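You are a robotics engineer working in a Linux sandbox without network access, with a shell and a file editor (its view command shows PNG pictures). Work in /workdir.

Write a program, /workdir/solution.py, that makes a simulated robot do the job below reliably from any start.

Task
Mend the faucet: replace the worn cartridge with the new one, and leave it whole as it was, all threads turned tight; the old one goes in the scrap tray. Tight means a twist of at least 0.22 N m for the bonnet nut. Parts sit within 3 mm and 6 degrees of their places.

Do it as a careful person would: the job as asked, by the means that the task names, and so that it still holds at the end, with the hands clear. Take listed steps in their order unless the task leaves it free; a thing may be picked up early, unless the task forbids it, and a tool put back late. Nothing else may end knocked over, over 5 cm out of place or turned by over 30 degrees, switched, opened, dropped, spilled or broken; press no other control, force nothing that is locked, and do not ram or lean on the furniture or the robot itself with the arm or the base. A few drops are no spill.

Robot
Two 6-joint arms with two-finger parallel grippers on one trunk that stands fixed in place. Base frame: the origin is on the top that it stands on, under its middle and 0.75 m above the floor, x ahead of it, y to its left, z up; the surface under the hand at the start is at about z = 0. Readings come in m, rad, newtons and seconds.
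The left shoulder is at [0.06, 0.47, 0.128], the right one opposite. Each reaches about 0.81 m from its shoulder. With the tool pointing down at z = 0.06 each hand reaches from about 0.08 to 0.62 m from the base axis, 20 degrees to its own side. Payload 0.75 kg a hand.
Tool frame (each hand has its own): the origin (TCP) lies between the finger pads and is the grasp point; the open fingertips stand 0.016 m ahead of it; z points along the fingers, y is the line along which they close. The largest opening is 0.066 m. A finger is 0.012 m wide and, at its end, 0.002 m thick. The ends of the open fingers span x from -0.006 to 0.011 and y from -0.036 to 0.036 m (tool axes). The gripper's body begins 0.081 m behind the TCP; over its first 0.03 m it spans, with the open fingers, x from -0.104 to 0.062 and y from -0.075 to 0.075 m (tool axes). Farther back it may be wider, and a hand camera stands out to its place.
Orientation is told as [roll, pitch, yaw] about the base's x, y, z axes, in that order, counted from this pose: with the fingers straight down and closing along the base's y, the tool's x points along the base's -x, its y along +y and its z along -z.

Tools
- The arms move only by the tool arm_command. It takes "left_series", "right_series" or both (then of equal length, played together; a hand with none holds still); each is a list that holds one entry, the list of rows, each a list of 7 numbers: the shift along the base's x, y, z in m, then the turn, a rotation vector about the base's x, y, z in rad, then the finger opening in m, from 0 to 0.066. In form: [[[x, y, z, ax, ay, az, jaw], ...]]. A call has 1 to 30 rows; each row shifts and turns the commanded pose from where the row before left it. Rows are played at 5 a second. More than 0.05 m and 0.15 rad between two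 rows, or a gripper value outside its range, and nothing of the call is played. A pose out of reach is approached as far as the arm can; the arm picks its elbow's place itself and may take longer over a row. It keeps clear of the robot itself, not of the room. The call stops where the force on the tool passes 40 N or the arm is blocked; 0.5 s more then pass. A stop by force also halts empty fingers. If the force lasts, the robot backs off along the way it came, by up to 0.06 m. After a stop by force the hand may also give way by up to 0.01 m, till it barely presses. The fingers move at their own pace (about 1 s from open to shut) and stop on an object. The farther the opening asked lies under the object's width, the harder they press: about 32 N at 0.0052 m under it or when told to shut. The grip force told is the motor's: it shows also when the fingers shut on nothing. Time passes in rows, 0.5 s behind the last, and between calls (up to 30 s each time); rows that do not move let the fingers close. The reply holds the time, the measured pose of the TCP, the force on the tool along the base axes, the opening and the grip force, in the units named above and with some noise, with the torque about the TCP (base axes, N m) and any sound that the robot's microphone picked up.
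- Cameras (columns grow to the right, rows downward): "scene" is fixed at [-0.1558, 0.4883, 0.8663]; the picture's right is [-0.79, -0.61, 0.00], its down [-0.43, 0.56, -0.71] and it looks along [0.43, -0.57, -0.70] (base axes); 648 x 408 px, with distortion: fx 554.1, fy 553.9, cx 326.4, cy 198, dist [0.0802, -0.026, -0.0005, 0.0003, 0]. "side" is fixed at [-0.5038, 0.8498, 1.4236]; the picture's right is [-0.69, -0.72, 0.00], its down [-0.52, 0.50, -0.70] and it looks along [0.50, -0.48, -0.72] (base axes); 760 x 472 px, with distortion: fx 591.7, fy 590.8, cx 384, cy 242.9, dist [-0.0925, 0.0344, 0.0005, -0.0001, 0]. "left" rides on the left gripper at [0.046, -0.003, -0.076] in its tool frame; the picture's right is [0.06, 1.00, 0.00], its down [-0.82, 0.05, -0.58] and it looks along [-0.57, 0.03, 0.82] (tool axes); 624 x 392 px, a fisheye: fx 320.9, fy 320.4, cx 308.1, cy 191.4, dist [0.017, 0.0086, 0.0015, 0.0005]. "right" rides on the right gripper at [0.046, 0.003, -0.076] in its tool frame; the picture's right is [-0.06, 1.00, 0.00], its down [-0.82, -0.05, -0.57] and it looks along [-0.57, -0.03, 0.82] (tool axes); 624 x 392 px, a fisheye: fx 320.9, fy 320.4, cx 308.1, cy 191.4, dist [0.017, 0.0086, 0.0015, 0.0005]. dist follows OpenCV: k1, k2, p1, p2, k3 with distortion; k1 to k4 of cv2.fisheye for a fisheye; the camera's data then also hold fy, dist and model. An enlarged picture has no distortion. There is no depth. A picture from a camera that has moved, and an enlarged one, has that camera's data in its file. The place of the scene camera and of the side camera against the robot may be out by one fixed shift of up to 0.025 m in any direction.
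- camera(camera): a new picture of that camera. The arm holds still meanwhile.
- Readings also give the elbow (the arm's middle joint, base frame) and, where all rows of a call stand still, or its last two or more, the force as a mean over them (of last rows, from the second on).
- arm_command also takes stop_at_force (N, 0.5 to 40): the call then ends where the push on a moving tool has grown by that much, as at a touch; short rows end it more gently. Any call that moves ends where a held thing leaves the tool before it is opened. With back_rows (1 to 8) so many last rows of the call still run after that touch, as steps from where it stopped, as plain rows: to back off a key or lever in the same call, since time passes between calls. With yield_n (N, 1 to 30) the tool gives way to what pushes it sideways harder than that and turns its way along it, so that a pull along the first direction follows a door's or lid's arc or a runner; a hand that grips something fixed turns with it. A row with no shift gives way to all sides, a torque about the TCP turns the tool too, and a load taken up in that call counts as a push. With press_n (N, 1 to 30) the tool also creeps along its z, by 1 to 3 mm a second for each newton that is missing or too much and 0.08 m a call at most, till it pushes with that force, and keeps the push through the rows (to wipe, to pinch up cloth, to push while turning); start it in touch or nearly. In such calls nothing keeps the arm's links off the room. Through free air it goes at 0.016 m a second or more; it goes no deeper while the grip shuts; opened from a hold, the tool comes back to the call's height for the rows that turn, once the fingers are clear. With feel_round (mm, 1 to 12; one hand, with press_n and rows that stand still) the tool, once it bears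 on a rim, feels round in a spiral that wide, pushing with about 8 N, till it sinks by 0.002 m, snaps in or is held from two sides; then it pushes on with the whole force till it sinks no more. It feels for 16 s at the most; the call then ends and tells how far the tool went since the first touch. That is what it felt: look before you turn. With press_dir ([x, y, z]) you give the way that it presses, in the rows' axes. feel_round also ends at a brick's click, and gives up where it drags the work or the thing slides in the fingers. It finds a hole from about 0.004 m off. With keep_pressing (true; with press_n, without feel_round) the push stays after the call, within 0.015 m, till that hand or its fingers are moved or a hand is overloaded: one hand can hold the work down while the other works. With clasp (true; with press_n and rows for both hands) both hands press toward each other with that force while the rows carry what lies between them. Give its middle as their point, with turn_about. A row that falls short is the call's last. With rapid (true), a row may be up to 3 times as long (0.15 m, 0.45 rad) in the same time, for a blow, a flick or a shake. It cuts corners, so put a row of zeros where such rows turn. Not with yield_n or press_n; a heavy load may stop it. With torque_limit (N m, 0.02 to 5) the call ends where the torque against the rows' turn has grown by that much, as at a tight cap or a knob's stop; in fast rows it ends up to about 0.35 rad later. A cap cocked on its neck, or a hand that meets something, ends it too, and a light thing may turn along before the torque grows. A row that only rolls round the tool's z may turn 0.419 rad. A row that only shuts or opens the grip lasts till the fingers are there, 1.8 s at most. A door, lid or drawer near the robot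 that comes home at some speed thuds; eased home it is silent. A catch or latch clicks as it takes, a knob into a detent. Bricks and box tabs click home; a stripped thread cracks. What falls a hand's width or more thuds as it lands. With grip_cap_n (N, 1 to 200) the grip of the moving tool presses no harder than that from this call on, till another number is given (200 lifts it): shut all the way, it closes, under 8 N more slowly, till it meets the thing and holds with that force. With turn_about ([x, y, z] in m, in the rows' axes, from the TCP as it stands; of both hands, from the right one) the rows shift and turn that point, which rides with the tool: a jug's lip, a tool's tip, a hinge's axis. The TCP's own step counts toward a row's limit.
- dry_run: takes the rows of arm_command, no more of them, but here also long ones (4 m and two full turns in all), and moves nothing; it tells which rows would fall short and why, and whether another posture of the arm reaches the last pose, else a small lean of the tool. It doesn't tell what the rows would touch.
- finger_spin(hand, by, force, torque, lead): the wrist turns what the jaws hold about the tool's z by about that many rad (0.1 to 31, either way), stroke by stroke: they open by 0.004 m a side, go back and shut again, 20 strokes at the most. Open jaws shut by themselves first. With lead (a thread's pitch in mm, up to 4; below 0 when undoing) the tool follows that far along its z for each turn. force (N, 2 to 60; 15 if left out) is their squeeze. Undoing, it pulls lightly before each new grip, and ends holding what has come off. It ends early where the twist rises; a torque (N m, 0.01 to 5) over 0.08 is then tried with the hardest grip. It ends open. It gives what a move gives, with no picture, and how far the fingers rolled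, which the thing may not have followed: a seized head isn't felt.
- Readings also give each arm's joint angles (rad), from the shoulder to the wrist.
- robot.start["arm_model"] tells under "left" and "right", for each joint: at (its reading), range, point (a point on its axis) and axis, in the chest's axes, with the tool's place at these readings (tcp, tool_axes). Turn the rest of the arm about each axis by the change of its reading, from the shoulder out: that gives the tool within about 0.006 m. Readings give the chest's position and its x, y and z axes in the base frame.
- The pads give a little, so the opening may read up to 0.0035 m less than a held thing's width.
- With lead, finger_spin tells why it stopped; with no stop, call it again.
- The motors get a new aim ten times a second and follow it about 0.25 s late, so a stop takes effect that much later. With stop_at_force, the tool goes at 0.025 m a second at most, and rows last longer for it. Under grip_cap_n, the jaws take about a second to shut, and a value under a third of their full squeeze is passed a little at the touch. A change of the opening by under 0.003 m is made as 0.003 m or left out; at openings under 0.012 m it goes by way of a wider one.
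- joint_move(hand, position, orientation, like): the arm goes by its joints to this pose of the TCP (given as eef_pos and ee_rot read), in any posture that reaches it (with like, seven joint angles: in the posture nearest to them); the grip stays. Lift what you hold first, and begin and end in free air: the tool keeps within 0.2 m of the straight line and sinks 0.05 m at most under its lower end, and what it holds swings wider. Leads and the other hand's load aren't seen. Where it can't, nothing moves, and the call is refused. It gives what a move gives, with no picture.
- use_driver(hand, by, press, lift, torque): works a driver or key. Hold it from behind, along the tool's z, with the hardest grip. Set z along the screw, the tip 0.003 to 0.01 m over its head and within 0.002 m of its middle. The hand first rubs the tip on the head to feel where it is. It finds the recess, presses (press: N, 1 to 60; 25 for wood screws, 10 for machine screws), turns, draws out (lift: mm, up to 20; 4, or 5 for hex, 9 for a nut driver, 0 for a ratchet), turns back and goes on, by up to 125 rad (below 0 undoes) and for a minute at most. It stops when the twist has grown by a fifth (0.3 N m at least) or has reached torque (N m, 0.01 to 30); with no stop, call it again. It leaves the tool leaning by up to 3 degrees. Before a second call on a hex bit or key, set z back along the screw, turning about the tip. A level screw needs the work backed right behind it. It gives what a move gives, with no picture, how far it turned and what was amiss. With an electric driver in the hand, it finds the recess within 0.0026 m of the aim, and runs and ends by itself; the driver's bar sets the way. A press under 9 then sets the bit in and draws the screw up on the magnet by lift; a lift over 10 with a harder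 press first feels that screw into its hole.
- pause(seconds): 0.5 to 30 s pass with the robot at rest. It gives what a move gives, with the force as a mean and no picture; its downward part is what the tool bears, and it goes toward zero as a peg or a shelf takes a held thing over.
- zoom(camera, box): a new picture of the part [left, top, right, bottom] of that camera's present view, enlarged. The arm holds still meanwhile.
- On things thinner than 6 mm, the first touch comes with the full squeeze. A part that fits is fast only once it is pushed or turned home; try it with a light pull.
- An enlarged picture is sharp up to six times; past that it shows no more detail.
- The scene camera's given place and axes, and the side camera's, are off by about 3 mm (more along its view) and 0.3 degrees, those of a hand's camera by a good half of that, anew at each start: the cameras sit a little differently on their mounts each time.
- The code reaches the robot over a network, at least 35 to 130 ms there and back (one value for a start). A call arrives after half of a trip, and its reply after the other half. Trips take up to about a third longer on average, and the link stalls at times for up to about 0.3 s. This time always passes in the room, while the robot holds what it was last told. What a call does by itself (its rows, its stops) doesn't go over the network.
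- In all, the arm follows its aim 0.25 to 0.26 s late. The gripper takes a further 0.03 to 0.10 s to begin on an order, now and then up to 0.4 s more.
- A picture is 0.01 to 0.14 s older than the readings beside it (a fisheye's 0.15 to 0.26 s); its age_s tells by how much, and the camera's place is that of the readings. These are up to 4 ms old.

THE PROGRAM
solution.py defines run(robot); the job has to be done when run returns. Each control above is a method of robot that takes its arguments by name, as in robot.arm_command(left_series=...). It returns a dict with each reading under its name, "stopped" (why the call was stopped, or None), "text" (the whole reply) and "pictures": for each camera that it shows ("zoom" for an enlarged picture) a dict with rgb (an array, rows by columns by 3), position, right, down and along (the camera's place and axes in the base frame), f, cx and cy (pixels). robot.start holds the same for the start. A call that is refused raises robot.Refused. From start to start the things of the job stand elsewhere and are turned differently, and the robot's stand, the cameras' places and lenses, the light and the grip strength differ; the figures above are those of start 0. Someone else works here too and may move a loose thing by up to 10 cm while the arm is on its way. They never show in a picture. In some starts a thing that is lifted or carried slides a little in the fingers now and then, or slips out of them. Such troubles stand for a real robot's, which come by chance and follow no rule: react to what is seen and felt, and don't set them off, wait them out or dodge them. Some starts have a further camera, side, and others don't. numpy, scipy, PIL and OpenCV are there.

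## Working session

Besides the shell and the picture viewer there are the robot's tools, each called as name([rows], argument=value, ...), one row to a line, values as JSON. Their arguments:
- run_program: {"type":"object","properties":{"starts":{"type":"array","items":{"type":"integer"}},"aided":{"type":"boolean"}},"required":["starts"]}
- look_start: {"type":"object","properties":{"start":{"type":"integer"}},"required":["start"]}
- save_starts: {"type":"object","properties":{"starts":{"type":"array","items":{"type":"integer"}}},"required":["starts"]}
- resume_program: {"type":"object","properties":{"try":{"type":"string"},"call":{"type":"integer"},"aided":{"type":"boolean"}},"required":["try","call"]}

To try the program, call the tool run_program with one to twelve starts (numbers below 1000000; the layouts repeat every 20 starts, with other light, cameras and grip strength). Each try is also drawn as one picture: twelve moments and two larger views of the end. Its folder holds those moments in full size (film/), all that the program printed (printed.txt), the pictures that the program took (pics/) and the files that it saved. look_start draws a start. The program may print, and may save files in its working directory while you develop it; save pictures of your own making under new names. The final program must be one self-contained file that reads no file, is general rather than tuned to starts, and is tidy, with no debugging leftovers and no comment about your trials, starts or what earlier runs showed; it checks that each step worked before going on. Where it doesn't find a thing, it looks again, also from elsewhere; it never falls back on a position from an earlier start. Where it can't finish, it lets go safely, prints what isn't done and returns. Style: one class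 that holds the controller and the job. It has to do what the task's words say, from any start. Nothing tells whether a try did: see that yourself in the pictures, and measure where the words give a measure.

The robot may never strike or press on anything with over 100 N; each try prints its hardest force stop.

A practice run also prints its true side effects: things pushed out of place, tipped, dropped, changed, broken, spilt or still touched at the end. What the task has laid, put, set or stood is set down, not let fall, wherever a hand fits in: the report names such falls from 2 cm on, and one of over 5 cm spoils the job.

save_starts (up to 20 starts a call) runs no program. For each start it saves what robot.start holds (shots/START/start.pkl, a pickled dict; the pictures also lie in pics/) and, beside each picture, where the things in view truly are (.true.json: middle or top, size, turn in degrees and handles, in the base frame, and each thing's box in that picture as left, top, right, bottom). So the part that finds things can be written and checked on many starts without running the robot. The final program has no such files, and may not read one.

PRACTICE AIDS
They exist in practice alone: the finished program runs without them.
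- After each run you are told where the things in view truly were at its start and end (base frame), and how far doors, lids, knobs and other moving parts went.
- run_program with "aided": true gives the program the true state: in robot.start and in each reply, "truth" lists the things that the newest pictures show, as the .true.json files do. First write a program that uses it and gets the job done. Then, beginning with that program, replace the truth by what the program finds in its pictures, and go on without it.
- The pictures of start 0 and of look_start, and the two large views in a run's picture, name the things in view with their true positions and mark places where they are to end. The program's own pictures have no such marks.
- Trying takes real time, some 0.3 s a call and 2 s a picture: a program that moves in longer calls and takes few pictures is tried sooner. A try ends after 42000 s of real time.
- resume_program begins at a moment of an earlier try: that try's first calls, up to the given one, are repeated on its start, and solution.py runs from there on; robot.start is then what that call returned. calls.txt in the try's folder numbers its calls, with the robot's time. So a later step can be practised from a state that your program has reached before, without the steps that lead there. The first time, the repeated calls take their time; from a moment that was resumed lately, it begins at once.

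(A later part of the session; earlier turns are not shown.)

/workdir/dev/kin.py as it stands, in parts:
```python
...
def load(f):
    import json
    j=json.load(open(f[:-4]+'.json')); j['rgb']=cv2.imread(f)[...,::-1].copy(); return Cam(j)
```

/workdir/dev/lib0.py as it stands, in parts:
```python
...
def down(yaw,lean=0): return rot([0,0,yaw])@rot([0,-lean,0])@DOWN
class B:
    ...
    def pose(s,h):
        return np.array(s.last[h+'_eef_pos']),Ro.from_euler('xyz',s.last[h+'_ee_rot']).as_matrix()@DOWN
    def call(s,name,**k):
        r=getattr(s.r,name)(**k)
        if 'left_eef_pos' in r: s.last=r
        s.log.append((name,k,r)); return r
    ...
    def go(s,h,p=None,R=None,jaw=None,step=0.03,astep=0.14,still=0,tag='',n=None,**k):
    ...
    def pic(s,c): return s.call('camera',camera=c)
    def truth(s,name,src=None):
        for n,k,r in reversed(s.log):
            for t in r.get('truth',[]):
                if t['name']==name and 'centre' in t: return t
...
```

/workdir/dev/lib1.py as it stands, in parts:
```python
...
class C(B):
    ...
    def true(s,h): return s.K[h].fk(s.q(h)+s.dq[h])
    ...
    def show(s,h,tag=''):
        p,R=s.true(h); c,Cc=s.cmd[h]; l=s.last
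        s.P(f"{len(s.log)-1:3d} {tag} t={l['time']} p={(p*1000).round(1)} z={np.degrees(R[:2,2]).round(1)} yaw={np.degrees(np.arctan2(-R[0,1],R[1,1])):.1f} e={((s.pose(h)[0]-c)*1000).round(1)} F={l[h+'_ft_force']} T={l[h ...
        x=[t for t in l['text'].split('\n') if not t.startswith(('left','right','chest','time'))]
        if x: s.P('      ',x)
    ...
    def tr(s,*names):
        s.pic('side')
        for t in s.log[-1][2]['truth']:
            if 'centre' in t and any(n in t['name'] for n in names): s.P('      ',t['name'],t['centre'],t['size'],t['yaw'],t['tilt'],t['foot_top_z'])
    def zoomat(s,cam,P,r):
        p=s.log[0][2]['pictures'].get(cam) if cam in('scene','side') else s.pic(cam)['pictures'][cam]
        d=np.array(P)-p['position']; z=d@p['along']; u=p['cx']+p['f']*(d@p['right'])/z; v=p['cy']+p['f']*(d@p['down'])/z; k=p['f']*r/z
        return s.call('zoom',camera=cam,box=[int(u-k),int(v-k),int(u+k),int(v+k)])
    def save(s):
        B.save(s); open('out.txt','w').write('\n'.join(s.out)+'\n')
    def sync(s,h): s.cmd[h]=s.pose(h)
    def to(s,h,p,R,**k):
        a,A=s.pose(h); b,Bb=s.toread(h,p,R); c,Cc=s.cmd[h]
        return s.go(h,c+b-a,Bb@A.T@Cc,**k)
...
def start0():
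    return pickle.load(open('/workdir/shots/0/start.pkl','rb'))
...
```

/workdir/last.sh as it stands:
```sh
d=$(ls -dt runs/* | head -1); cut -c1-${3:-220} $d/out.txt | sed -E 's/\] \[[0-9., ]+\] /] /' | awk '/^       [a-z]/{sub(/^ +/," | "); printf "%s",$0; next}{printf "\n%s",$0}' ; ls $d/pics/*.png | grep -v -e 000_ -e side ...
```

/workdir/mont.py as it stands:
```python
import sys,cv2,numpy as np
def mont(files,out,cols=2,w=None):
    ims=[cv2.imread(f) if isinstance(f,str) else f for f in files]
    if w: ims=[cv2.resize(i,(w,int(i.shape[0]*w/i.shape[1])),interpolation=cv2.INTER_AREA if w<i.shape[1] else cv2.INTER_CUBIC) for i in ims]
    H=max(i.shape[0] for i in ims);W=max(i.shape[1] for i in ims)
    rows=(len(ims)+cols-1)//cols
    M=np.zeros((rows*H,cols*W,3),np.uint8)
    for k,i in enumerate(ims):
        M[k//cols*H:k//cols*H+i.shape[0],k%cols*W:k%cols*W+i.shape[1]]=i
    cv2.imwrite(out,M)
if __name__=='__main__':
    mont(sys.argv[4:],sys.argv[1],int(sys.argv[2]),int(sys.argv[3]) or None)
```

resume_program(try="012_start0", call=316, aided=true)

```text
start 0: the program ran to its end; ended at 363 s after 64 calls; force stops 0; side effects: bonnet nut is still touched; picture: runs/013_start0/film.png
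truly, at the start (base frame, m): spare faucet middle [0.339, -0.077, 0.05], turned -90.0 degrees; new cartridge middle [0.307, 0.145, 0.042], turned 156.0 degrees; trim dome middle [0.368, -0.077, 0.105], turned -90.0 degrees; mixer lever middle [0.342, -0.077, 0.144], turned -90.0 degrees; scrap tray top [0.368, -0.296, 0.004], turned -90.0 degrees; orange t-shirt middle [0.436, 0.453, 0.036], its own corners (two of the hem, then the upper outer ends) [[0.44, 0.374, 0.005], [0.432, 0.446, 0.005], [0.534, 0.502, 0.005], [0.359, 0.398, 0.005]], the middle of its top edge [0.459, 0.537, 0.009], 21% lying open; washing tub middle [0.445, 0.45, 0.035], turned -90.0 degrees; scrap tray middle [0.368, -0.296, 0.013], turned -90.0 degrees; faucet leaflet middle [0.566, -0.048, 0.133], turned -87.0 degrees; parts tray middle [0.351, 0.206, 0.005], turned -94.0 degrees
truly, at the end (base frame, m): spare faucet middle [0.338, -0.083, 0.05], turned -93.0 degrees; new cartridge middle [0.307, 0.145, 0.042], turned 156.0 degrees; trim dome middle [0.306, -0.21, 0.017], turned -88.0 degrees; bonnet nut middle [0.367, -0.084, 0.102], turned -68.0 degrees; mixer lever middle [0.195, -0.196, 0.018], turned -88.0 degrees; worn cartridge middle [0.367, -0.084, 0.104], turned -92.0 degrees; scrap tray top [0.368, -0.296, 0.004], turned -90.0 degrees; faucet leaflet middle [0.566, -0.048, 0.133], turned -87.0 degrees; scrap tray middle [0.368, -0.296, 0.013], turned -90.0 degrees; orange t-shirt middle [0.436, 0.453, 0.036], its own corners (two of the hem, then the upper outer ends) [[0.44, 0.374, 0.005], [0.432, 0.446, 0.005], [0.534, 0.502, 0.005], [0.359, 0.398, 0.005]], the middle of its top edge [0.459, 0.537, 0.009], 21% lying open; washing tub middle [0.445, 0.45, 0.035],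 turned -90.0 degrees; parts tray middle [0.351, 0.206, 0.005], turned -94.0 degrees
```

```bash
cd /workdir; bash last.sh 5 320 330
```

```text
  1 roll t=289.9 p=[368.2 -77.2 118.4] z=[ 1.  -0.4] yaw=-85.2 e=[ 1.9  2.  -0.4] F=[-0.2, -1.0, 3.2] T=[-0.02, 0.43, 0.05] o=0.0476 g=31.7 st=None | spare faucet [0.339, -0.08, 0.05] -91.0 0 [0.0, 0.1] | bonnet nut [0.368, -0.08, 0.108] -142.0 0 [0.096, 0.12]
  4 roll t=293.6 p=[366.3 -78.3 108.4] z=[ 0.5 -1.1] yaw=86.1 e=[-2.  -1.1 -9.9] F=[0.7, 2.8, -1.0] T=[0.12, -0.11, -0.02] o=0.0656 g=0.0 st=None
  8 settled4 t=296.7 p=[366.  -79.2 116.9] z=[-0.2 -0.1] yaw=85.9 e=[ -4.8  -1.8 -21.6] F=[0.5, 0.2, -5.2] T=[0.12, -0.16, 0.0] o=0.0656 g=0.1 st=None
  9 shut t=298.4 p=[368.6 -79.6 119.7] z=[0.2 0.5] yaw=85.8 e=[ -2.2  -2.2 -18.8] F=[1.5, 2.3, -3.9] T=[0.1, -0.17, -0.01] o=0.0479 g=32.1 st=None
 10 roll t=301.0 p=[367.1 -82.5 119.2] z=[-0.4 -0.8] yaw=-85.2 e=[ -3.8  -5.1 -18.3] F=[-5.2, -7.1, -5.3] T=[0.06, 0.11, 0.04] o=0.0479 g=32.3 st=None | spare faucet [0.337, -0.082, 0.05] -93.0 0 [0.0, 0.1] | bonnet nut [0.367, -0.084, 0.107] 45.0 0 [0.095, 0.119]
 13 roll t=304.7 p=[368.3 -78.3 121.7] z=[0.4 0.6] yaw=85.5 e=[ -2.5  -0.9 -15.8] F=[6.4, 8.7, -0.2] T=[-0.06, 0.1, -0.02] o=0.066 g=0.0 st=None
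 21 settled8 t=311.4 p=[365.5 -79.5 117.4] z=[-0.1  0.2] yaw=85.9 e=[-3.8 -0.2 -2.7] F=[0.4, 1.6, 2.4] T=[-0.03, 0.05, 0.0] o=0.066 g=0.0 st=None
 22 shut t=313.1 p=[367.3 -82.  115.9] z=[-0.2 -0.2] yaw=85.8 e=[-2.1 -2.7 -4.2] F=[-1.6, -1.0, 2.8] T=[0.04, -0.44, 0.01] o=0.0483 g=32.1 st=None
 23 roll t=315.6 p=[367.5 -82.8 114.1] z=[-1.  -1.3] yaw=-85.4 e=[-1.9 -3.5 -4.9] F=[-3.4, -5.1, 2.7] T=[0.03, 0.17, 0.05] o=0.0483 g=32.2 st=None | spare faucet [0.337, -0.082, 0.05] -93.0 0 [0.0, 0.1] | bonnet nut [0.367, -0.084, 0.106] -129.0 0 [0.094, 0.118]
 26 roll t=319.6 p=[367.7 -80.9 108.6] z=[-0.7 -0.8] yaw=86.0 e=[ -1.7  -1.7 -10.4] F=[4.6, 5.7, 1.4] T=[-0.14, 0.14, -0.04] o=0.066 g=0.1 st=None
 29 settled3 t=322.0 p=[366.5 -79.  114.8] z=[-0.2 -0.2] yaw=86.2 e=[ -1.8  -2.2 -20.7] F=[4.1, 4.1, -2.2] T=[-0.2, 0.08, 0.01] o=0.066 g=0.0 st=None
 30 shut t=323.7 p=[367.2 -78.6 116.5] z=[0.2 0.1] yaw=86.0 e=[ -1.1  -1.8 -19. ] F=[4.2, 4.1, -1.0] T=[-0.08, 0.25, 0.03] o=0.0476 g=31.9 st=None
 31 roll t=326.3 p=[368.8 -84.6 116.2] z=[-0.3 -0.8] yaw=-85.9 e=[  0.4  -7.7 -18.3] F=[-4.8, -7.0, -7.1] T=[0.24, 0.02, 0.05] o=0.0476 g=31.8 st=None | spare faucet [0.339, -0.081, 0.05] -92.0 0 [0.0, 0.1] | bonnet nut [0.368, -0.082, 0.105] 59.0 0 [0.093, 0.117]
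 34 roll t=329.9 p=[366.5 -78.  117.7] z=[0.5 0.5] yaw=85.7 e=[ -1.8  -1.2 -16.9] F=[2.1, 4.4, -2.0] T=[0.15, -0.1, 0.01] o=0.0656 g=0.2 st=None
 40 settled6 t=334.6 p=[366.8 -80.3 114.4] z=[-0.2 -0.1] yaw=85.6 e=[-3.1 -2.2 -7.4] F=[-6.7, -7.3, -1.0] T=[0.16, -0.04, 0.04] o=0.0656 g=0.0 st=None
 41 shut t=336.3 p=[368.7 -81.3 114.6] z=[ 0.  -0.2] yaw=85.4 e=[-1.2 -3.3 -7.2] F=[-6.9, -7.9, -0.4] T=[0.12, -0.37, -0.04] o=0.0479 g=31.8 st=None
 42 roll t=338.9 p=[368.4 -80.  113.7] z=[-0.4 -0.8] yaw=-85.8 e=[-1.5 -2.  -7.1] F=[-6.0, -7.6, 1.3] T=[0.22, -0.21, 0.03] o=0.0476 g=31.6 st=None | spare faucet [0.339, -0.081, 0.05] -92.0 0 [0.0, 0.1] | bonnet nut [0.368, -0.082, 0.104] -116.0 0 [0.092, 0.116]
 45 roll t=342.6 p=[368.1 -79.1 109.8] z=[-0.2 -0.4] yaw=84.9 e=[ -1.7  -1.1 -11. ] F=[-1.5, -1.9, -1.7] T=[0.18, -0.16, -0.03] o=0.0656 g=0.2 st=None
 48 settled3 t=345.1 p=[366.6 -79.6 112.6] z=[-0.1 -0.1] yaw=86.2 e=[ -0.5  -1.2 -19.1] F=[5.9, 6.9, -2.1] T=[0.13, -0.02, -0.05] o=0.0656 g=0.1 st=None
 49 shut t=346.8 p=[368.3 -80.4 113.5] z=[0.1 0.1] yaw=86.0 e=[  1.2  -2.  -18.2] F=[7.2, 7.7, -0.9] T=[-0.07, 0.26, 0.01] o=0.0483 g=31.9 st=None
 50 roll t=349.3 p=[367.4 -83.2 113.1] z=[-0.3 -0.7] yaw=-85.2 e=[  0.2  -4.7 -17.6] F=[1.5, -0.1, -5.0] T=[0.21, -0.11, 0.06] o=0.0483 g=31.5 st=None | spare faucet [0.338, -0.083, 0.05] -93.0 0 [0.0, 0.1] | bonnet nut [0.367, -0.084, 0.103] 72.0 0 [0.091, 0.115]
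 53 roll t=353.2 p=[365.8 -80.  114.2] z=[0.1 0.1] yaw=85.9 e=[ -1.3  -1.6 -16.5] F=[4.2, 3.5, -1.5] T=[0.15, -0.13, -0.02] o=0.066 g=0.1 st=None
 60 settled7 t=358.7 p=[366.6 -79.3 114.9] z=[0.2 0.1] yaw=86.0 e=[-3.  -1.7 -3.6] F=[-2.1, -2.9, 0.8] T=[0.03, 0.07, -0.03] o=0.066 g=0.0 st=None
 61 shut t=360.4 p=[367.5 -80.  113.2] z=[ 0.2 -0.2] yaw=86.0 e=[-2.2 -2.4 -5.3] F=[1.4, 1.4, 4.7] T=[-0.26, -0.12, 0.02] o=0.0479 g=31.9 st=None
 62 roll t=363.0 p=[366.6 -81.3 111.8] z=[-0.3 -1.2] yaw=-56.1 e=[-3.1 -3.7 -5.7] F=[5.0, 8.1, 2.1] T=[-0.16, -0.1, -0.42] o=0.0479 g=31.6 st=stopped in row 10 (right hand): the torque grew by the amount asked; the commanded pose is now the measured one
       ['stopped in row 10 (right hand): the torque grew by the amount asked; the commanded pose is now the measured one'] | spare faucet [0.338, -0.083, 0.05] -93.0 0 [0.0, 0.1] | bonnet nut [0.367, -0.084, 0.102] -68.0 0 [0.09, 0.114]
```

```bash
cd /workdir; tail -4 runs/013_start0/calls.txt | cut -c1-150
cat > dev/e11.py <<'E'
def run(robot):
    st=start0()
    b=C(robot,{'right':[0.02382, -0.00226, -0.00578, -0.04435, -0.01315, 0.0395]},st); h='right'; b.jaw[h]=0.0
    b.log[0]=('start',{},st)
    F=np.array([0.367,-0.0825,0.002]); Z=lambda z,F=F:F+[0,0,z]
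    look=lambda:b.zoomat('scene',[.358,-.057,.12],.06)
    def still(n,tag,**k):
        r=b.call('arm_command',right_series=[[[0,0,0,0,0,0,b.jaw[h]]]*n],**k); b.sync(h); b.show(h,tag)
    def yaw(R): return np.degrees(np.arctan2(-R[0,1],R[1,1]))
    def step(a):
        r=b.roll(h,a); del b.out[-1]
        b.pic('side'); t=b.truth('bonnet nut'); f=b.truth('spare faucet')
        b.P(f"{a} cmd {yaw(b.cmd[h][1]):.1f} read {yaw(b.pose(h)[1]):.1f} T {r['right_wrist_torque'][2]} nut {t['yaw']} {t['foot_top_z']} f {f['yaw']}",r['stopped'] or '', [x for x in r['text'].split('\n') if 'heard' in x] or '')
        return r['right_wrist_torque'][2]
    try:
        for i in range(12): step(.06)
        for i in range(24):
            if step(-.05)>.5: break
        for i in range(2): step(.04)
        R=down(0)
        b.go(h,jaw=.066,n=1,tag='open'); b.roll(h,1); b.to(h,Z(.18),R)
        P=np.array([0.306,-0.21,0.002])
        b.to(h,Z(.18,P),R); b.to(h,Z(.06,P),R); b.desc(h,P,.028,R,verbose=False)
        b.go(h,jaw=0,n=1,tag='shut'); b.to(h,Z(.19,P),R);  b.tr('dome'); b.pic(h)
        b.to(h,Z(.19),R); b.tr('dome','spare');b.pic(h); look()
        b.desc(h,F,.146,R,verbose=False); b.tr('dome','spare');b.pic(h); look()
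        still(10,'feel',press_n=8,feel_round=4); b.tr('dome','spare');b.pic(h); look()
        still(10,'press',press_n=10); b.tr('dome','spare')
        b.go(h,jaw=.066,n=1,tag='open'); b.to(h,Z(.19),R); b.tr('dome','spare','worn'); b.pic(h)
        P=np.array([0.221,-0.195,0.002])
        b.to(h,Z(.18,P),R); b.to(h,Z(.06,P),R); b.desc(h,P,.024,R,verbose=False)
        b.go(h,jaw=0,n=1,tag='shut'); b.to(h,Z(.19,P),R);  b.tr('lever'); b.pic(h)
        b.to(h,Z(.19),R); b.tr('lever','spare');b.pic(h); look()
        b.desc(h,F,.17,R,verbose=False); b.tr('lever','spare');b.pic(h); look()
        still(10,'feel',press_n=8,feel_round=4); b.tr('lever','spare');b.pic(h); look()
        for n in (10,15,20,25): still(8,'press',press_n=n); b.tr('lever','spare','worn')
    finally: b.save()
E
cat dev/lib0.py dev/lib1.py dev/e11.py > solution.py
```

```text
377 360.4 s arm_command
378 363.0 s arm_command
379 363.0 s camera
380 363.1 s zoom
```

resume_program(try="013_start0", call=378, aided=true)

```text
start 0: the program ran to its end; ended at 495 s after 164 calls; force stops 0; side effects: worn cartridge is still touched; picture: runs/014_start0/film.png
truly, at the start (base frame, m): spare faucet middle [0.339, -0.077, 0.05], turned -90.0 degrees; new cartridge middle [0.307, 0.145, 0.042], turned 156.0 degrees; trim dome middle [0.368, -0.077, 0.105], turned -90.0 degrees; mixer lever middle [0.342, -0.077, 0.144], turned -90.0 degrees; scrap tray top [0.368, -0.296, 0.004], turned -90.0 degrees; orange t-shirt middle [0.436, 0.453, 0.036], its own corners (two of the hem, then the upper outer ends) [[0.44, 0.374, 0.005], [0.432, 0.446, 0.005], [0.534, 0.502, 0.005], [0.359, 0.398, 0.005]], the middle of its top edge [0.459, 0.537, 0.009], 21% lying open; washing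 tub middle [0.445, 0.45, 0.035], turned -90.0 degrees; scrap tray middle [0.368, -0.296, 0.013], turned -90.0 degrees; faucet leaflet middle [0.566, -0.048, 0.133], turned -87.0 degrees; parts tray middle [0.351, 0.206, 0.005], turned -94.0 degrees
truly, at the end (base frame, m): spare faucet middle [0.338, -0.083, 0.05], turned -93.0 degrees; new cartridge middle [0.307, 0.145, 0.042], turned 156.0 degrees; trim dome middle [0.367, -0.084, 0.105], turned -89.0 degrees; bonnet nut middle [0.367, -0.084, 0.102], turned -66.0 degrees; mixer lever middle [0.461, -0.152, 0.015], turned 80.0 degrees; worn cartridge middle [0.368, -0.084, 0.104], turned -92.0 degrees; scrap tray top [0.368, -0.296, 0.004], turned -90.0 degrees; faucet leaflet middle [0.572, -0.049, 0.133], turned -87.0 degrees; orange t-shirt middle [0.436, 0.453, 0.036], its own corners (two of the hem, then the upper outer ends) [[0.44, 0.374, 0.005], [0.432, 0.446, 0.005], [0.534, 0.502, 0.005], [0.359, 0.398, 0.005]], the middle of its top edge [0.459, 0.537, 0.009], 21% lying open; scrap tray middle [0.368, -0.296, 0.013], turned -90.0 degrees; washing tub middle [0.445, 0.45, 0.035], turned -90.0 degrees; parts tray middle [0.351, 0.206, 0.005], turned -94.0 degrees
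```

```bash
cd /workdir; bash last.sh 5 320 300
```

```text
0.06 cmd -52.1 read -53.5 T -0.64 nut -68.0 [0.09, 0.114] f -93.0  
0.06 cmd -48.6 read -50.2 T -0.64 nut -67.0 [0.09, 0.114] f -93.0  
0.06 cmd -45.2 read -43.5 T -0.13 nut -60.0 [0.09, 0.114] f -93.0  
0.06 cmd -41.8 read -40.0 T -0.06 nut -56.0 [0.09, 0.114] f -93.0  
0.06 cmd -38.3 read -36.1 T -0.02 nut -52.0 [0.09, 0.114] f -93.0  
0.06 cmd -34.9 read -33.1 T -0.06 nut -49.0 [0.09, 0.114] f -93.0  
0.06 cmd -31.4 read -29.1 T -0.04 nut -45.0 [0.09, 0.114] f -93.0  
0.06 cmd -28.0 read -26.0 T -0.06 nut -42.0 [0.09, 0.114] f -93.0  
0.06 cmd -24.6 read -22.3 T -0.07 nut -38.0 [0.091, 0.115] f -93.0  
0.06 cmd -21.1 read -19.1 T -0.06 nut -35.0 [0.091, 0.115] f -93.0  
0.06 cmd -17.7 read -15.5 T -0.06 nut -32.0 [0.091, 0.115] f -93.0  
0.06 cmd -14.3 read -12.0 T -0.05 nut -28.0 [0.091, 0.115] f -93.0  
-0.05 cmd -17.1 read -13.8 T 0.07 nut -30.0 [0.091, 0.115] f -93.0  
-0.05 cmd -20.0 read -16.7 T 0.07 nut -33.0 [0.091, 0.115] f -93.0  
-0.05 cmd -22.8 read -19.6 T 0.05 nut -36.0 [0.091, 0.115] f -93.0  
-0.05 cmd -25.7 read -22.6 T 0.05 nut -38.0 [0.091, 0.115] f -93.0  
-0.05 cmd -28.6 read -25.5 T 0.04 nut -41.0 [0.09, 0.115] f -93.0  
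-0.05 cmd -31.4 read -28.4 T 0.11 nut -44.0 [0.09, 0.114] f -93.0  
-0.05 cmd -34.3 read -31.2 T 0.03 nut -47.0 [0.09, 0.114] f -93.0  
-0.05 cmd -37.2 read -34.0 T 0.11 nut -50.0 [0.09, 0.114] f -93.0  
-0.05 cmd -40.0 read -37.0 T 0.04 nut -53.0 [0.09, 0.114] f -93.0  
-0.05 cmd -42.9 read -39.8 T 0.08 nut -56.0 [0.09, 0.114] f -93.0  
-0.05 cmd -45.8 read -42.2 T 0.12 nut -58.0 [0.09, 0.114] f -93.0  
-0.05 cmd -48.6 read -44.8 T 0.16 nut -61.0 [0.09, 0.114] f -93.0  
-0.05 cmd -51.5 read -46.6 T 0.29 nut -62.0 [0.09, 0.114] f -93.0  
-0.05 cmd -54.4 read -49.1 T 0.37 nut -63.0 [0.09, 0.114] f -93.0  
-0.05 cmd -57.2 read -51.4 T 0.48 nut -64.0 [0.09, 0.114] f -93.0  
-0.05 cmd -60.1 read -53.6 T 0.58 nut -65.0 [0.09, 0.114] f -93.0  
0.04 cmd -57.8 read -53.8 T 0.27 nut -65.0 [0.09, 0.114] f -93.0  
0.04 cmd -55.5 read -53.8 T -0.09 nut -65.0 [0.09, 0.114] f -93.0  
 61 open t=390.2 p=[368.1 -82.7 111.8] z=[-0.2 -1.4] yaw=-53.9 e=[ 1.6 -1.6 -0.3] F=[2.3, 2.8, 1.6] T=[-0.18, 0.2, 0.0] o=0.0656 g=0.0 st=None
 62 roll t=391.6 p=[367.6 -84.9 111.9] z=[-1.1 -1.3] yaw=3.4 e=[ 1.  -3.7 -0.1] F=[-4.3, -5.0, -2.8] T=[0.12, -0.17, 0.0] o=0.0656 g=0.0 st=None
 63  t=393.0 p=[368.7 -83.  169.8] z=[-0.9 -0.8] yaw=0.2 e=[  2.6  -4.3 -12.2] F=[-0.3, -0.8, -4.5] T=[0.16, -0.14, -0.01] o=0.0656 g=0.1 st=None
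 64  t=394.6 p=[ 309.5 -206.3  194.6] z=[0.3 0.5] yaw=-0.1 e=[ 6.3 -0.6  0.4] F=[6.8, 6.3, 2.1] T=[-0.16, 0.14, 0.0] o=0.0656 g=0.0 st=None
 65  t=396.4 p=[ 303.9 -212.8   69.6] z=[1.  1.2] yaw=0.1 e=[ 4.2 -3.3  7.9] F=[0.4, -0.3, 2.4] T=[-0.08, 0.06, -0.02] o=0.0656 g=0.1 st=None
 78 desc t=406.7 p=[ 306.5 -210.4   33.8] z=[ 0.3 -0. ] yaw=-0.1 e=[ 4.3 -4.5 11. ] F=[-0.9, -3.3, 12.8] T=[0.27, 0.15, 0.0] o=0.0649 g=0.1 st=None
 79 shut t=408.2 p=[ 305.9 -210.3   31.3] z=[ 0. -0.] yaw=0.4 e=[ 3.7 -4.4  8.6] F=[2.8, 2.2, 11.3] T=[-0.34, 0.24, 0.02] o=0.0547 g=31.6 st=None
 80  t=410.0 p=[ 304.2 -210.6  177.1] z=[-1.2 -1.4] yaw=0.1 e=[ 1.8 -5.  -6.2] F=[-0.2, 0.1, -5.6] T=[0.08, -0.17, -0.02] o=0.0547 g=31.2 st=None | trim dome [0.304, -0.21, 0.163] -87.0 2 [0.145, 0.181]
 83  t=411.9 p=[367.6 -80.  200.3] z=[0.6 0.6] yaw=0.1 e=[ 2.4 -2.6  2. ] F=[-8.0, -9.5, -6.3] T=[0.21, -0.05, -0.02] o=0.0547 g=31.7 st=None | spare faucet [0.338, -0.083, 0.05] -93.0 0 [0.0, 0.1] | trim dome [0.369, -0.08, 0.184] -87.0 1 [0.167, 0.202]
103 desc t=425.7 p=[366.1 -82.2 148.6] z=[0.3 0.3] yaw=0.2 e=[ 3.9 -2.3  0.2] F=[4.1, 5.9, 3.8] T=[-0.22, 0.04, 0.0] o=0.0547 g=31.9 st=None | spare faucet [0.338, -0.083, 0.05] -93.0 0 [0.0, 0.1] | trim dome [0.368, -0.083, 0.133] -87.0 0 [0.116, 0.15]
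107 feel t=445.4 p=[364.7 -83.5 116.3] z=[1.2 1.5] yaw=-2.3 e=[0. 0. 0.] F=[4.2, 6.4, 16.2] T=[-0.62, 0.04, 0.02] o=0.0541 g=30.4 st=None
       ['the right tool went since the first touch: [-0.0018, -0.0011, -0.0044]'] | spare faucet [0.338, -0.083, 0.05] -93.0 0 [0.0, 0.1] | trim dome [0.366, -0.085, 0.105] -86.0 0 [0.088, 0.122]
111 press t=448.2 p=[364.7 -83.6 116.3] z=[1.2 1.5] yaw=-2.3 e=[0. 0. 0.] F=[2.2, 4.2, 12.3] T=[-0.46, -0.08, 0.07] o=0.0541 g=30.9 st=None | spare faucet [0.338, -0.083, 0.05] -93.0 0 [0.0, 0.1] | trim dome [0.366, -0.085, 0.105] -86.0 0 [0.088, 0.122]
113 open t=449.3 p=[362.7 -86.3 109.4] z=[0.6 0.7] yaw=-2.5 e=[-2.1 -2.7 -6.8] F=[1.5, 0.8, 2.3] T=[-0.19, 0.08, 0.02] o=0.066 g=0.0 st=None
114  t=450.5 p=[365.1 -82.6 186.8] z=[-0.5 -0.3] yaw=-0.6 e=[ -4.   -2.8 -11.9] F=[-8.1, -9.8, -5.0] T=[0.1, -0.15, -0.05] o=0.066 g=0.1 st=None | spare faucet [0.338, -0.083, 0.05] -93.0 0 [0.0, 0.1] | trim dome [0.367, -0.085, 0.105] -85.0 0 [0.088, 0.122] | worn cartridge [0.367, -0.084, 0.104] -92.0 0 [0.066, 0.142]
117  t=452.7 p=[ 227.  -192.8  182.4] z=[-0.3 -0.7] yaw=0.1 e=[  2.   -0.7 -11.5] F=[4.7, 6.6, 2.5] T=[-0.17, 0.16, -0.05] o=0.066 g=0.1 st=None
118  t=454.3 p=[ 218.8 -198.8   69.7] z=[0.7 1.1] yaw=0.0 e=[-0.3 -4.4 -3.9] F=[1.1, 1.5, 3.7] T=[-0.14, 0.17, 0.03] o=0.066 g=0.0 st=None
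133 desc t=466.1 p=[ 219.9 -195.2   25.5] z=[-0.1  0.1] yaw=0.1 e=[-0.5 -3.9 -5. ] F=[-1.3, -1.2, 3.0] T=[-0.03, 0.03, 0.02] o=0.066 g=0.1 st=None
134 shut t=467.8 p=[ 219.3 -195.7   23.6] z=[-0.4 -0.2] yaw=0.1 e=[-1.2 -4.4 -6.8] F=[-0.2, 0.4, 4.1] T=[-0.16, 0.11, 0.07] o=0.0377 g=31.6 st=None
135  t=469.7 p=[ 220.1 -196.2  182.4] z=[-0.8 -1.4] yaw=-0.7 e=[ -2.2  -5.6 -16.3] F=[0.4, 0.7, -6.1] T=[0.23, -0.06, 0.01] o=0.0377 g=31.8 st=None | mixer lever [0.198, -0.195, 0.176] -91.0 2 [0.158, 0.195]
138  t=471.9 p=[366.1 -81.2 195.7] z=[0.5 0.5] yaw=0.1 e=[ -3.1  -4.3 -12.7] F=[-7.9, -10.3, -5.7] T=[0.14, -0.16, -0.02] o=0.0377 g=32.0 st=None | spare faucet [0.338, -0.083, 0.05] -93.0 0 [0.0, 0.1] | mixer lever [0.345, -0.081, 0.188] -90.0 1 [0.169, 0.208]
149 desc t=478.4 p=[368.3 -83.3 167.6] z=[-0.2 -0.5] yaw=-0.0 e=[ -0.   -0.9 -16.7] F=[7.2, 7.8, 2.1] T=[-0.14, 0.17, 0.03] o=0.0377 g=31.7 st=None | spare faucet [0.338, -0.083, 0.05] -93.0 0 [0.0, 0.1] | mixer lever [0.347, -0.084, 0.16] -90.0 1 [0.141, 0.179]
153 feel t=485.6 p=[366.4 -82.8 153. ] z=[ 0.  -0.5] yaw=-0.8 e=[0. 0. 0.] F=[2.2, 2.3, 4.5] T=[-0.15, 0.17, 0.01] o=0.0078 g=32.0 st=stopped in row 10 (right hand): the held thing left the tool; the commanded pose is now the measured one
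       ['the right tool went since the first touch: [-0.0015, 0.0008, -0.0136]', 'heard: thud', 'stopped in row 10 (right hand): the held thing left the tool; the commanded pose is now the measured one'] | spare faucet [0.338, -0.083, 0.05] -93.0 0 [0.0, 0.1] | mixer lever [0.461, -0.146, 0.021] -108.0 90 [0.0, 0.042]
157 press t=488.0 p=[366.4 -82.8 153. ] z=[0.6 0. ] yaw=-0.8 e=[0. 0. 0.] F=[-0.1, -1.2, 11.1] T=[-0.24, 0.25, 0.02] o=0.0075 g=31.7 st=None | spare faucet [0.338, -0.083, 0.05] -93.0 0 [0.0, 0.1] | mixer lever [0.461, -0.152, 0.015] 80.0 90 [-0.012, 0.043] | worn cartridge [0.367, -0.084, 0.104] -92.0 1 [0.066, 0.142]
159 press t=490.3 p=[366.4 -82.8 152.9] z=[0.9 0.5] yaw=-0.8 e=[0. 0. 0.] F=[-1.2, -3.9, 18.0] T=[-0.36, 0.29, -0.01] o=0.0078 g=31.4 st=None | spare faucet [0.338, -0.083, 0.05] -93.0 0 [0.0, 0.1] | mixer lever [0.461, -0.152, 0.015] 80.0 90 [-0.012, 0.043] | worn cartridge [0.368, -0.084, 0.104] -92.0 1 [0.066, 0.142]
161 press t=492.5 p=[366.4 -82.9 152.8] z=[1.5 1.2] yaw=-0.7 e=[0. 0. 0.] F=[-2.9, -5.7, 22.7] T=[-0.36, 0.26, -0.01] o=0.0078 g=31.7 st=None | spare faucet [0.338, -0.083, 0.05] -93.0 0 [0.0, 0.1] | mixer lever [0.461, -0.152, 0.015] 80.0 90 [-0.012, 0.043] | worn cartridge [0.368, -0.084, 0.104] -92.0 1 [0.066, 0.142]
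163 press t=494.8 p=[367.9 -82.7 148.1] z=[1.9 1.5] yaw=-0.5 e=[0. 0. 0.] F=[-1.8, -5.6, 26.0] T=[-0.48, 0.23, 0.01] o=0.0078 g=31.8 st=None | spare faucet [0.338, -0.083, 0.05] -93.0 0 [0.0, 0.1] | mixer lever [0.461, -0.152, 0.015] 80.0 90 [-0.012, 0.043] | worn cartridge [0.368, -0.084, 0.104] -92.0 1 [0.066, 0.142]
```

```bash
cd /workdir; ls runs/014_start0/pics/*.png | grep -v -e side -e 000_ | xargs -n 20; ls runs/014_start0/pics/*.png | grep -v -e side -e 000_ | tail -8 | xargs python3 mont.py m1.png 4 420; ls runs/014_start0 runs/014_start0/film
```

```text
runs/014_start0/pics/513_right.png runs/014_start0/pics/516_right.png runs/014_start0/pics/517_zoom.png runs/014_start0/pics/536_right.png runs/014_start0/pics/537_zoom.png runs/014_start0/pics/541_right.png runs/014_start0/pics/542_zoom.png runs/014_start0/pics/548_right.png runs/014_start0/pics/570_right.png runs/014_start0/pics/573_right.png runs/014_start0/pics/574_zoom.png runs/014_start0/pics/584_right.png runs/014_start0/pics/585_zoom.png runs/014_start0/pics/588_right.png runs/014_start0/pics/589_zoom.png
runs/014_start0:
calls.txt
cmds.pkl
film
film.png
log.pkl
out.txt
pics
printed.txt
solution.py

runs/014_start0/film:
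00_280s.png
01_295s.png
02_311s.png
03_330s.png
04_349s.png
05_368s.png
06_388s.png
07_410s.png
08_445s.png
09_470s.png
10_495s.png
11_495s.png
```

View /workdir/m1.png

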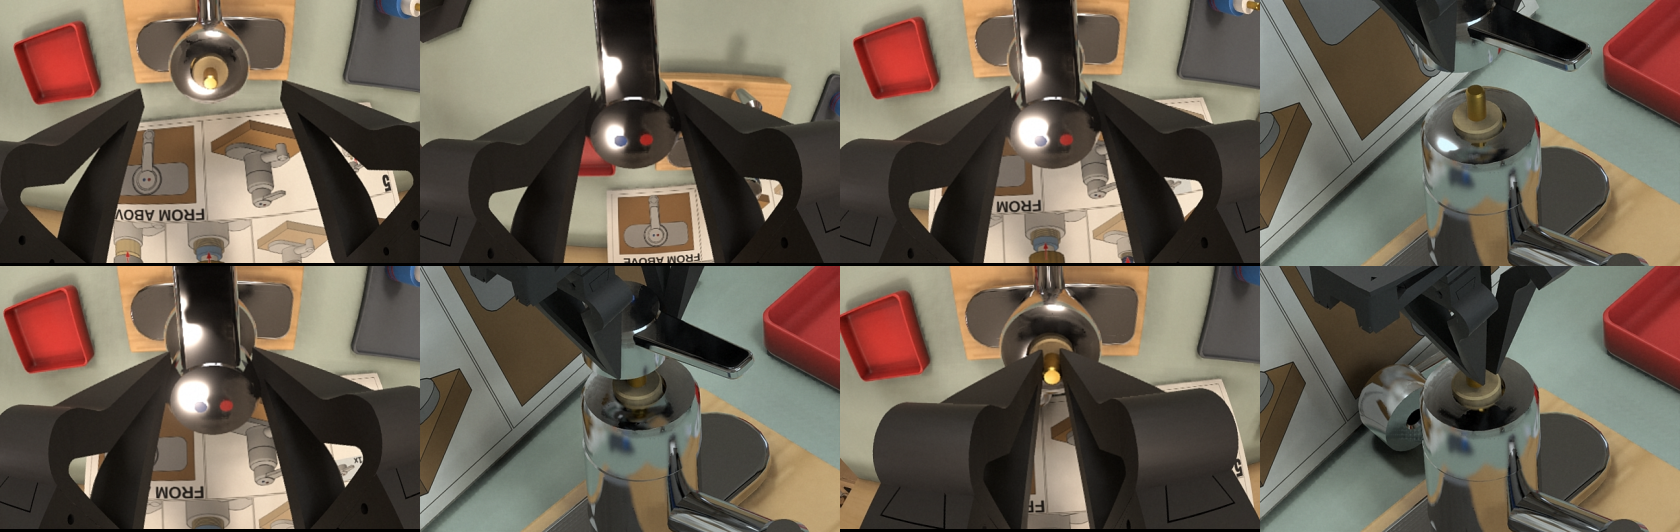

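```bash
cd /workdir; cat dev/pnp.py | head -50; python - <<'E'
import pickle,numpy as np,json,glob
np.set_printoptions(precision=3,suppress=True,linewidth=200)
L=pickle.load(open('runs/004_start0/log.pkl','rb'))
last=None
for n,k,r in L:
    if 'right_eef_pos' in r: last=r
    if n=='camera' and k['camera']=='right': print(last['right_eef_pos'],last['right_ee_rot'])
p=[r for n,k,r in L if n=='camera'][0]['pictures']
print({k:v for k,v in list(p.values())[0].items() if k!='rgb'})
for s in range(20):
    st=pickle.load(open(f'shots/{s}/start.pkl','rb'))
    T={}
    for f in glob.glob(f'shots/{s}/pics/*.true.json'):
        for t in json.load(open(f))['things']:
            if 'centre' in t: T[t['name']]=t
    g=lambda n:(T[n]['centre'][:2]+[T[n]['yaw']]) if n in T else None
    print(s,'ax',T['trim dome']['centre'][:2],T['spare faucet']['yaw'],T['spare faucet']['size'],'new',g('new cartridge')[:2],'scrap',g('scrap tray'),'ptray',g('parts tray'),'leaf',g('faucet leaflet'),'L',np.round(st['left_eef_pos'],2),'R',np.round(st['right_eef_pos'],2))
E
```

```text
from kin import *
from scipy.optimize import least_squares
import sys
T=cv2.imread('/workdir/dev/tmpl.png',0); T=cv2.resize(T,None,fx=.5,fy=.5,interpolation=cv2.INTER_AREA); S=1000
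W=0.42
def leafpose(t,H=0.300):
    a=np.radians(t['yaw']); ex=np.array([np.cos(a),np.sin(a),0]); back=np.array([-np.sin(a),np.cos(a),0]); tl=np.radians(62)
    ev=-(back*np.cos(tl)+np.array([0,0,1])*np.sin(tl))
    o=np.array([*t['centre'][:2],0])-back*0.0965-ex*W/2-ev*H
    return o,ex,ev
def P3(uv,L): return L[0]+(uv[...,:1]+.5)/S*L[1]+(uv[...,1:]+.5)/S*L[2]
sift=cv2.SIFT_create(contrastThreshold=0.02); kt,dt=sift.detectAndCompute(T,None)
vv,uu=np.mgrid[:T.shape[0],:T.shape[1]]; G=np.dstack([uu,vv]).astype(float)
def norm(a):
    a=a.astype(np.float32); a=cv2.GaussianBlur(a,(0,0),0.8); return np.log(a+10)-cv2.GaussianBlur(np.log(a+10),(0,0),5)
corn=cv2.goodFeaturesToTrack(cv2.GaussianBlur(T,(0,0),1),400,0.02,9).reshape(-1,2).astype(int); NT=norm(cv2.GaussianBlur(T,(0,0),.6))
def fit(c,L,P,uv,x):
    f=lambda x:(c.proj(P,c.p+x[:3],rot(x[3:])@c.R)-uv).ravel()
    r=least_squares(f,x,loss='cauchy',f_scale=.4,x_scale=[1,1,1,4,4,4]); return r.x,np.linalg.norm(r.fun.reshape(-1,2),axis=1)
def solve(c,L):
    g=cv2.cvtColor(c.rgb,cv2.COLOR_RGB2GRAY); x=np.zeros(6)
    def warp(x):
        uv=c.proj(P3(G,L),c.p+x[:3],rot(x[3:])@c.R).astype(np.float32); return cv2.remap(g,uv[...,0],uv[...,1],cv2.INTER_CUBIC)
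    w=warp(x); k,d=sift.detectAndCompute(w,None)
    if d is None or len(k)<5: return
    m=[a for a,b in cv2.BFMatcher().knnMatch(d,dt,k=2) if a.distance<.8*b.distance]
    if len(m)<6: return
    a=np.float32([k[i.queryIdx].pt for i in m]); b=np.float32([kt[i.trainIdx].pt for i in m])
    Hm,ok=cv2.findHomography(a,b,cv2.RANSAC,2.5)
    if Hm is None or ok.sum()<6: return
    ok=ok.ravel()>0
    x,e=fit(c,L,P3(b[ok].astype(float),L),c.proj(P3(a[ok].astype(float),L)),x)
    for it in range(3):
        w=warp(x); nw=norm(w); A=[];Bb=[]
        for u,v in corn:
            r=8;s=4
            if min(u,v)<r+s or u>=T.shape[1]-r-s or v>=T.shape[0]-r-s: continue
            cc=cv2.matchTemplate(nw[v-r-s:v+r+s+1,u-r-s:u+r+s+1],NT[v-r:v+r+1,u-r:u+r+1],cv2.TM_CCOEFF_NORMED)
            j,i=np.unravel_index(cc.argmax(),cc.shape)
            if cc.max()<.85 or min(i,j)==0 or max(i,j)==2*s: continue
            du=.5*(cc[j,i-1]-cc[j,i+1])/(cc[j,i-1]-2*cc[j,i]+cc[j,i+1]-1e-9); dv=.5*(cc[j-1,i]-cc[j+1,i])/(cc[j-1,i]-2*cc[j,i]+cc[j+1,i]-1e-9)
            A.append([u+i-s+du,v+j-s+dv]);Bb.append([u,v])
        if len(A)<8: return
        uv=c.proj(P3(np.array(A),L),c.p+x[:3],rot(x[3:])@c.R); Bb=np.array(Bb,float)
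        x,e=fit(c,L,P3(Bb,L),uv,x)
    return x,e,Bb,uv
def process(run):
    Lg=pickle.load(open(run+'/log.pkl','rb')); out=[]
    t=[t for t in Lg[0][2]['truth'] if t['name']=='faucet leaflet'][0]; L=leafpose(t)
    for i,(n,k,r) in enumerate(Lg):
[0.3677, -0.0786, 0.2049] [-0.004, -0.002, 0.002]
[0.3672, -0.0764, 0.2041] [0.005, -0.002, 0.447]
[0.3665, -0.0767, 0.2025] [0.01, 0.009, 0.899]
[0.3673, -0.0776, 0.2007] [-0.012, -0.005, -0.447]
[0.3689, -0.0757, 0.1924] [-0.012, 0.019, 0.304]
[0.3652, -0.0769, 0.2024] [0.0, 0.001, 0.3]
[0.3669, -0.0762, 0.1923] [-0.012, 0.019, 0.299]
[0.3648, -0.0766, 0.2012] [0.002, 0.0, 0.307]
[0.367, -0.0739, 0.1893] [-0.012, 0.019, 0.305]
[0.3663, -0.0763, 0.1914] [-0.008, 0.016, 0.303]
[0.368, -0.0751, 0.1903] [0.082, -0.012, 0.295]
[0.367, -0.079, 0.2008] [0.005, 0.0, 0.296]
[0.3666, -0.0786, 0.2019] [-0.095, 0.033, 0.297]
[0.3676, -0.0751, 0.1927] [-0.016, 0.016, 0.297]
[0.3667, -0.0779, 0.203] [0.026, 0.094, 0.297]
[0.3682, -0.0751, 0.1926] [-0.011, 0.023, 0.3]
[0.3684, -0.0752, 0.1935] [-0.038, -0.075, 0.305]
[0.3655, -0.0777, 0.2031] [-0.002, 0.002, 0.3]
[0.3654, -0.0774, 0.2033] [0.005, 0.003, 0.499]
[0.3659, -0.0775, 0.2029] [0.002, 0.005, 0.305]
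[0.3675, -0.0776, 0.2029] [-0.002, -0.002, 0.105]
[0.3668, -0.0777, 0.2029] [-0.002, 0.002, 0.295]
[0.3195, -0.073, 0.2245] [-0.01, 0.007, 0.007]
[0.2706, -0.0741, 0.227] [-0.016, 0.005, 0.007]
[0.2684, -0.1749, 0.2313] [-0.011, 0.009, 0.297]
[0.2869, -0.1963, 0.157] [0.003, -0.009, 0.3]
[0.2864, -0.2163, 0.0888] [0.005, -0.009, 0.302]
[0.2672, -0.2772, 0.0836] [0.007, 0.007, 0.501]
[0.265, -0.2002, 0.1474] [-0.003, -0.375, 0.602]
[0.2668, -0.1984, 0.2323] [0.002, -0.3, 0.307]
[0.3188, -0.0775, 0.2334] [-0.005, -0.304, 0.007]
[0.3679, -0.0768, 0.2339] [-0.002, 0.194, -0.004]
{'position': array([ 0.322, -0.075,  0.281]), 'right': array([ 0.059,  0.998, -0.002]), 'down': array([ 0.815, -0.047,  0.577]), 'along': array([ 0.576, -0.036, -0.817]), 'f': 320.9, 'cx': 308.1, 'cy': 191.4, 'fy': 320.4, 'dist': array([0.017, 0.009, 0.002, 0.001]), 'model': 'fisheye', 'age_s': 0.178}
0 ax [0.368, -0.077] -90.0 [0.18, 0.149, 0.1] new [0.307, 0.145] scrap [0.368, -0.296, -90.0] ptray [0.351, 0.206, -94.0] leaf [0.566, -0.048, -87.0] L [0.4  0.47 0.27] R [ 0.33 -0.26  0.28]
1 ax [0.204, -0.009] -62.0 [0.18, 0.149, 0.1] new [0.225, 0.183] scrap [0.26, -0.23, -78.0] ptray [0.26, 0.245, -90.0] leaf [0.463, 0.023, -92.0] L [0.33 0.12 0.28] R [ 0.32 -0.14  0.28]
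2 ax [0.221, 0.02] -88.0 [0.18, 0.149, 0.1] new [0.202, 0.295] scrap [0.272, -0.211, -75.0] ptray [0.203, 0.28, -95.0] leaf [0.47, 0.121, -87.0] L [0.3  0.19 0.31] R [ 0.33 -0.13  0.28]
3 ax [0.223, 0.054] -49.0 [0.18, 0.149, 0.1] new [0.293, 0.276] scrap [0.324, -0.178, -79.0] ptray [0.269, 0.289, -79.0] leaf [0.533, 0.071, -91.0] L [0.34 0.25 0.28] R [ 0.28 -0.07  0.28]
4 ax [0.312, -0.076] -78.0 [0.18, 0.149, 0.1] new [0.379, 0.125] scrap [0.308, -0.305, -84.0] ptray [0.358, 0.204, -92.0] leaf [0.577, -0.095, -89.0] L [0.28 0.05 0.28] R [ 0.38 -0.34  0.28]
5 ax [0.296, 0.001] -53.0 [0.18, 0.149, 0.1] new [0.401, 0.205] scrap [0.365, -0.267, -79.0] ptray [0.341, 0.242, -90.0] leaf [0.573, -0.025, -88.0] L [0.32 0.15 0.28] R [ 0.31 -0.17  0.28]
6 ax [0.323, -0.116] -114.0 [0.18, 0.149, 0.1] new [0.348, 0.1] scrap [0.371, -0.347, -85.0] ptray [0.345, 0.153, -89.0] leaf [0.579, -0.104, -85.0] L [0.4  0.47 0.27] R [ 0.36 -0.37  0.28]
7 ax [0.208, -0.045] -91.0 [0.18, 0.149, 0.1] new [0.236, 0.129] scrap [0.238, -0.299, -101.0] ptray [0.26, 0.195, -90.0] leaf [0.464, -0.013, -92.0] L [0.28 0.06 0.28] R [ 0.27 -0.23  0.31]
8 ax [0.216, -0.079] -103.0 [0.18, 0.149, 0.1] new [0.231, 0.124] scrap [0.226, -0.293, -85.0] ptray [0.249, 0.201, -96.0] leaf [0.474, -0.059, -93.0] L [0.4  0.47 0.3 ] R [ 0.27 -0.23  0.31]
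9 ax [0.372, -0.116] -116.0 [0.18, 0.149, 0.1] new [0.381, 0.093] scrap [0.329, -0.339, -96.0] ptray [0.362, 0.152, -89.0] leaf [0.579, -0.084, -89.0] L [0.4  0.47 0.27] R [ 0.32 -0.27  0.28]
10 ax [0.313, -0.015] -64.0 [0.18, 0.149, 0.1] new [0.292, 0.212] scrap [0.323, -0.268, -59.0] ptray [0.291, 0.247, -89.0] leaf [0.529, -0.014, -90.0] L [0.28 0.07 0.28] R [ 0.32 -0.15  0.28]
11 ax [0.287, -0.063] -98.0 [0.18, 0.149, 0.1] new [0.27, 0.187] scrap [0.3, -0.291, -95.0] ptray [0.284, 0.195, -98.0] leaf [0.532, -0.063, -96.0] L [0.29 0.03 0.28] R [ 0.29 -0.2   0.31]
12 ax [0.323, -0.019] -105.0 [0.18, 0.149, 0.1] new [0.394, 0.206] scrap [0.402, -0.23, -91.0] ptray [0.36, 0.247, -80.0] leaf [0.579, -0.062, -91.0] L [0.27 0.09 0.28] R [ 0.31 -0.17  0.28]
13 ax [0.287, 0.027] -76.0 [0.18, 0.149, 0.1] new [0.249, 0.211] scrap [0.25, -0.245, -55.0] ptray [0.264, 0.251, -92.0] leaf [0.481, 0.028, -93.0] L [0.26 0.12 0.32] R [ 0.27 -0.09  0.28]
14 ax [0.311, 0.048] -56.0 [0.18, 0.149, 0.1] new [0.295, 0.221] scrap [0.339, -0.192, -90.0] ptray [0.278, 0.29, -73.0] leaf [0.525, 0.031, -88.0] L [0.32 0.15 0.28] R [ 0.27 -0.09  0.28]
15 ax [0.355, -0.05] -109.0 [0.18, 0.149, 0.1] new [0.349, 0.217] scrap [0.366, -0.295, -95.0] ptray [0.36, 0.199, -92.0] leaf [0.57, 0.018, -88.0] L [0.28 0.06 0.28] R [ 0.3  -0.19  0.3 ]
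16 ax [0.226, -0.025] -137.0 [0.18, 0.149, 0.1] new [0.284, 0.21] scrap [0.266, -0.256, -93.0] ptray [0.244, 0.25, -96.0] leaf [0.483, 0.04, -85.0] L [0.28 0.08 0.28] R [ 0.32 -0.16  0.28]
17 ax [0.296, 0.029] -127.0 [0.18, 0.149, 0.1] new [0.383, 0.229] scrap [0.327, -0.189, -71.0] ptray [0.336, 0.287, -88.0] leaf [0.583, 0.052, -84.0] L [0.31 0.16 0.28] R [ 0.27 -0.09  0.28]
18 ax [0.347, -0.044] -62.0 [0.18, 0.149, 0.1] new [0.354, 0.179] scrap [0.369, -0.3, -74.0] ptray [0.347, 0.193, -87.0] leaf [0.582, -0.152, -83.0] L [0.27 0.1  0.28] R [ 0.28 -0.21  0.33]
19 ax [0.29, -0.083] -93.0 [0.18, 0.149, 0.1] new [0.384, 0.166] scrap [0.339, -0.314, -70.0] ptray [0.358, 0.198, -79.0] leaf [0.582, -0.142, -92.0] L [0.28 0.06 0.28] R [ 0.33 -0.26  0.28]
```

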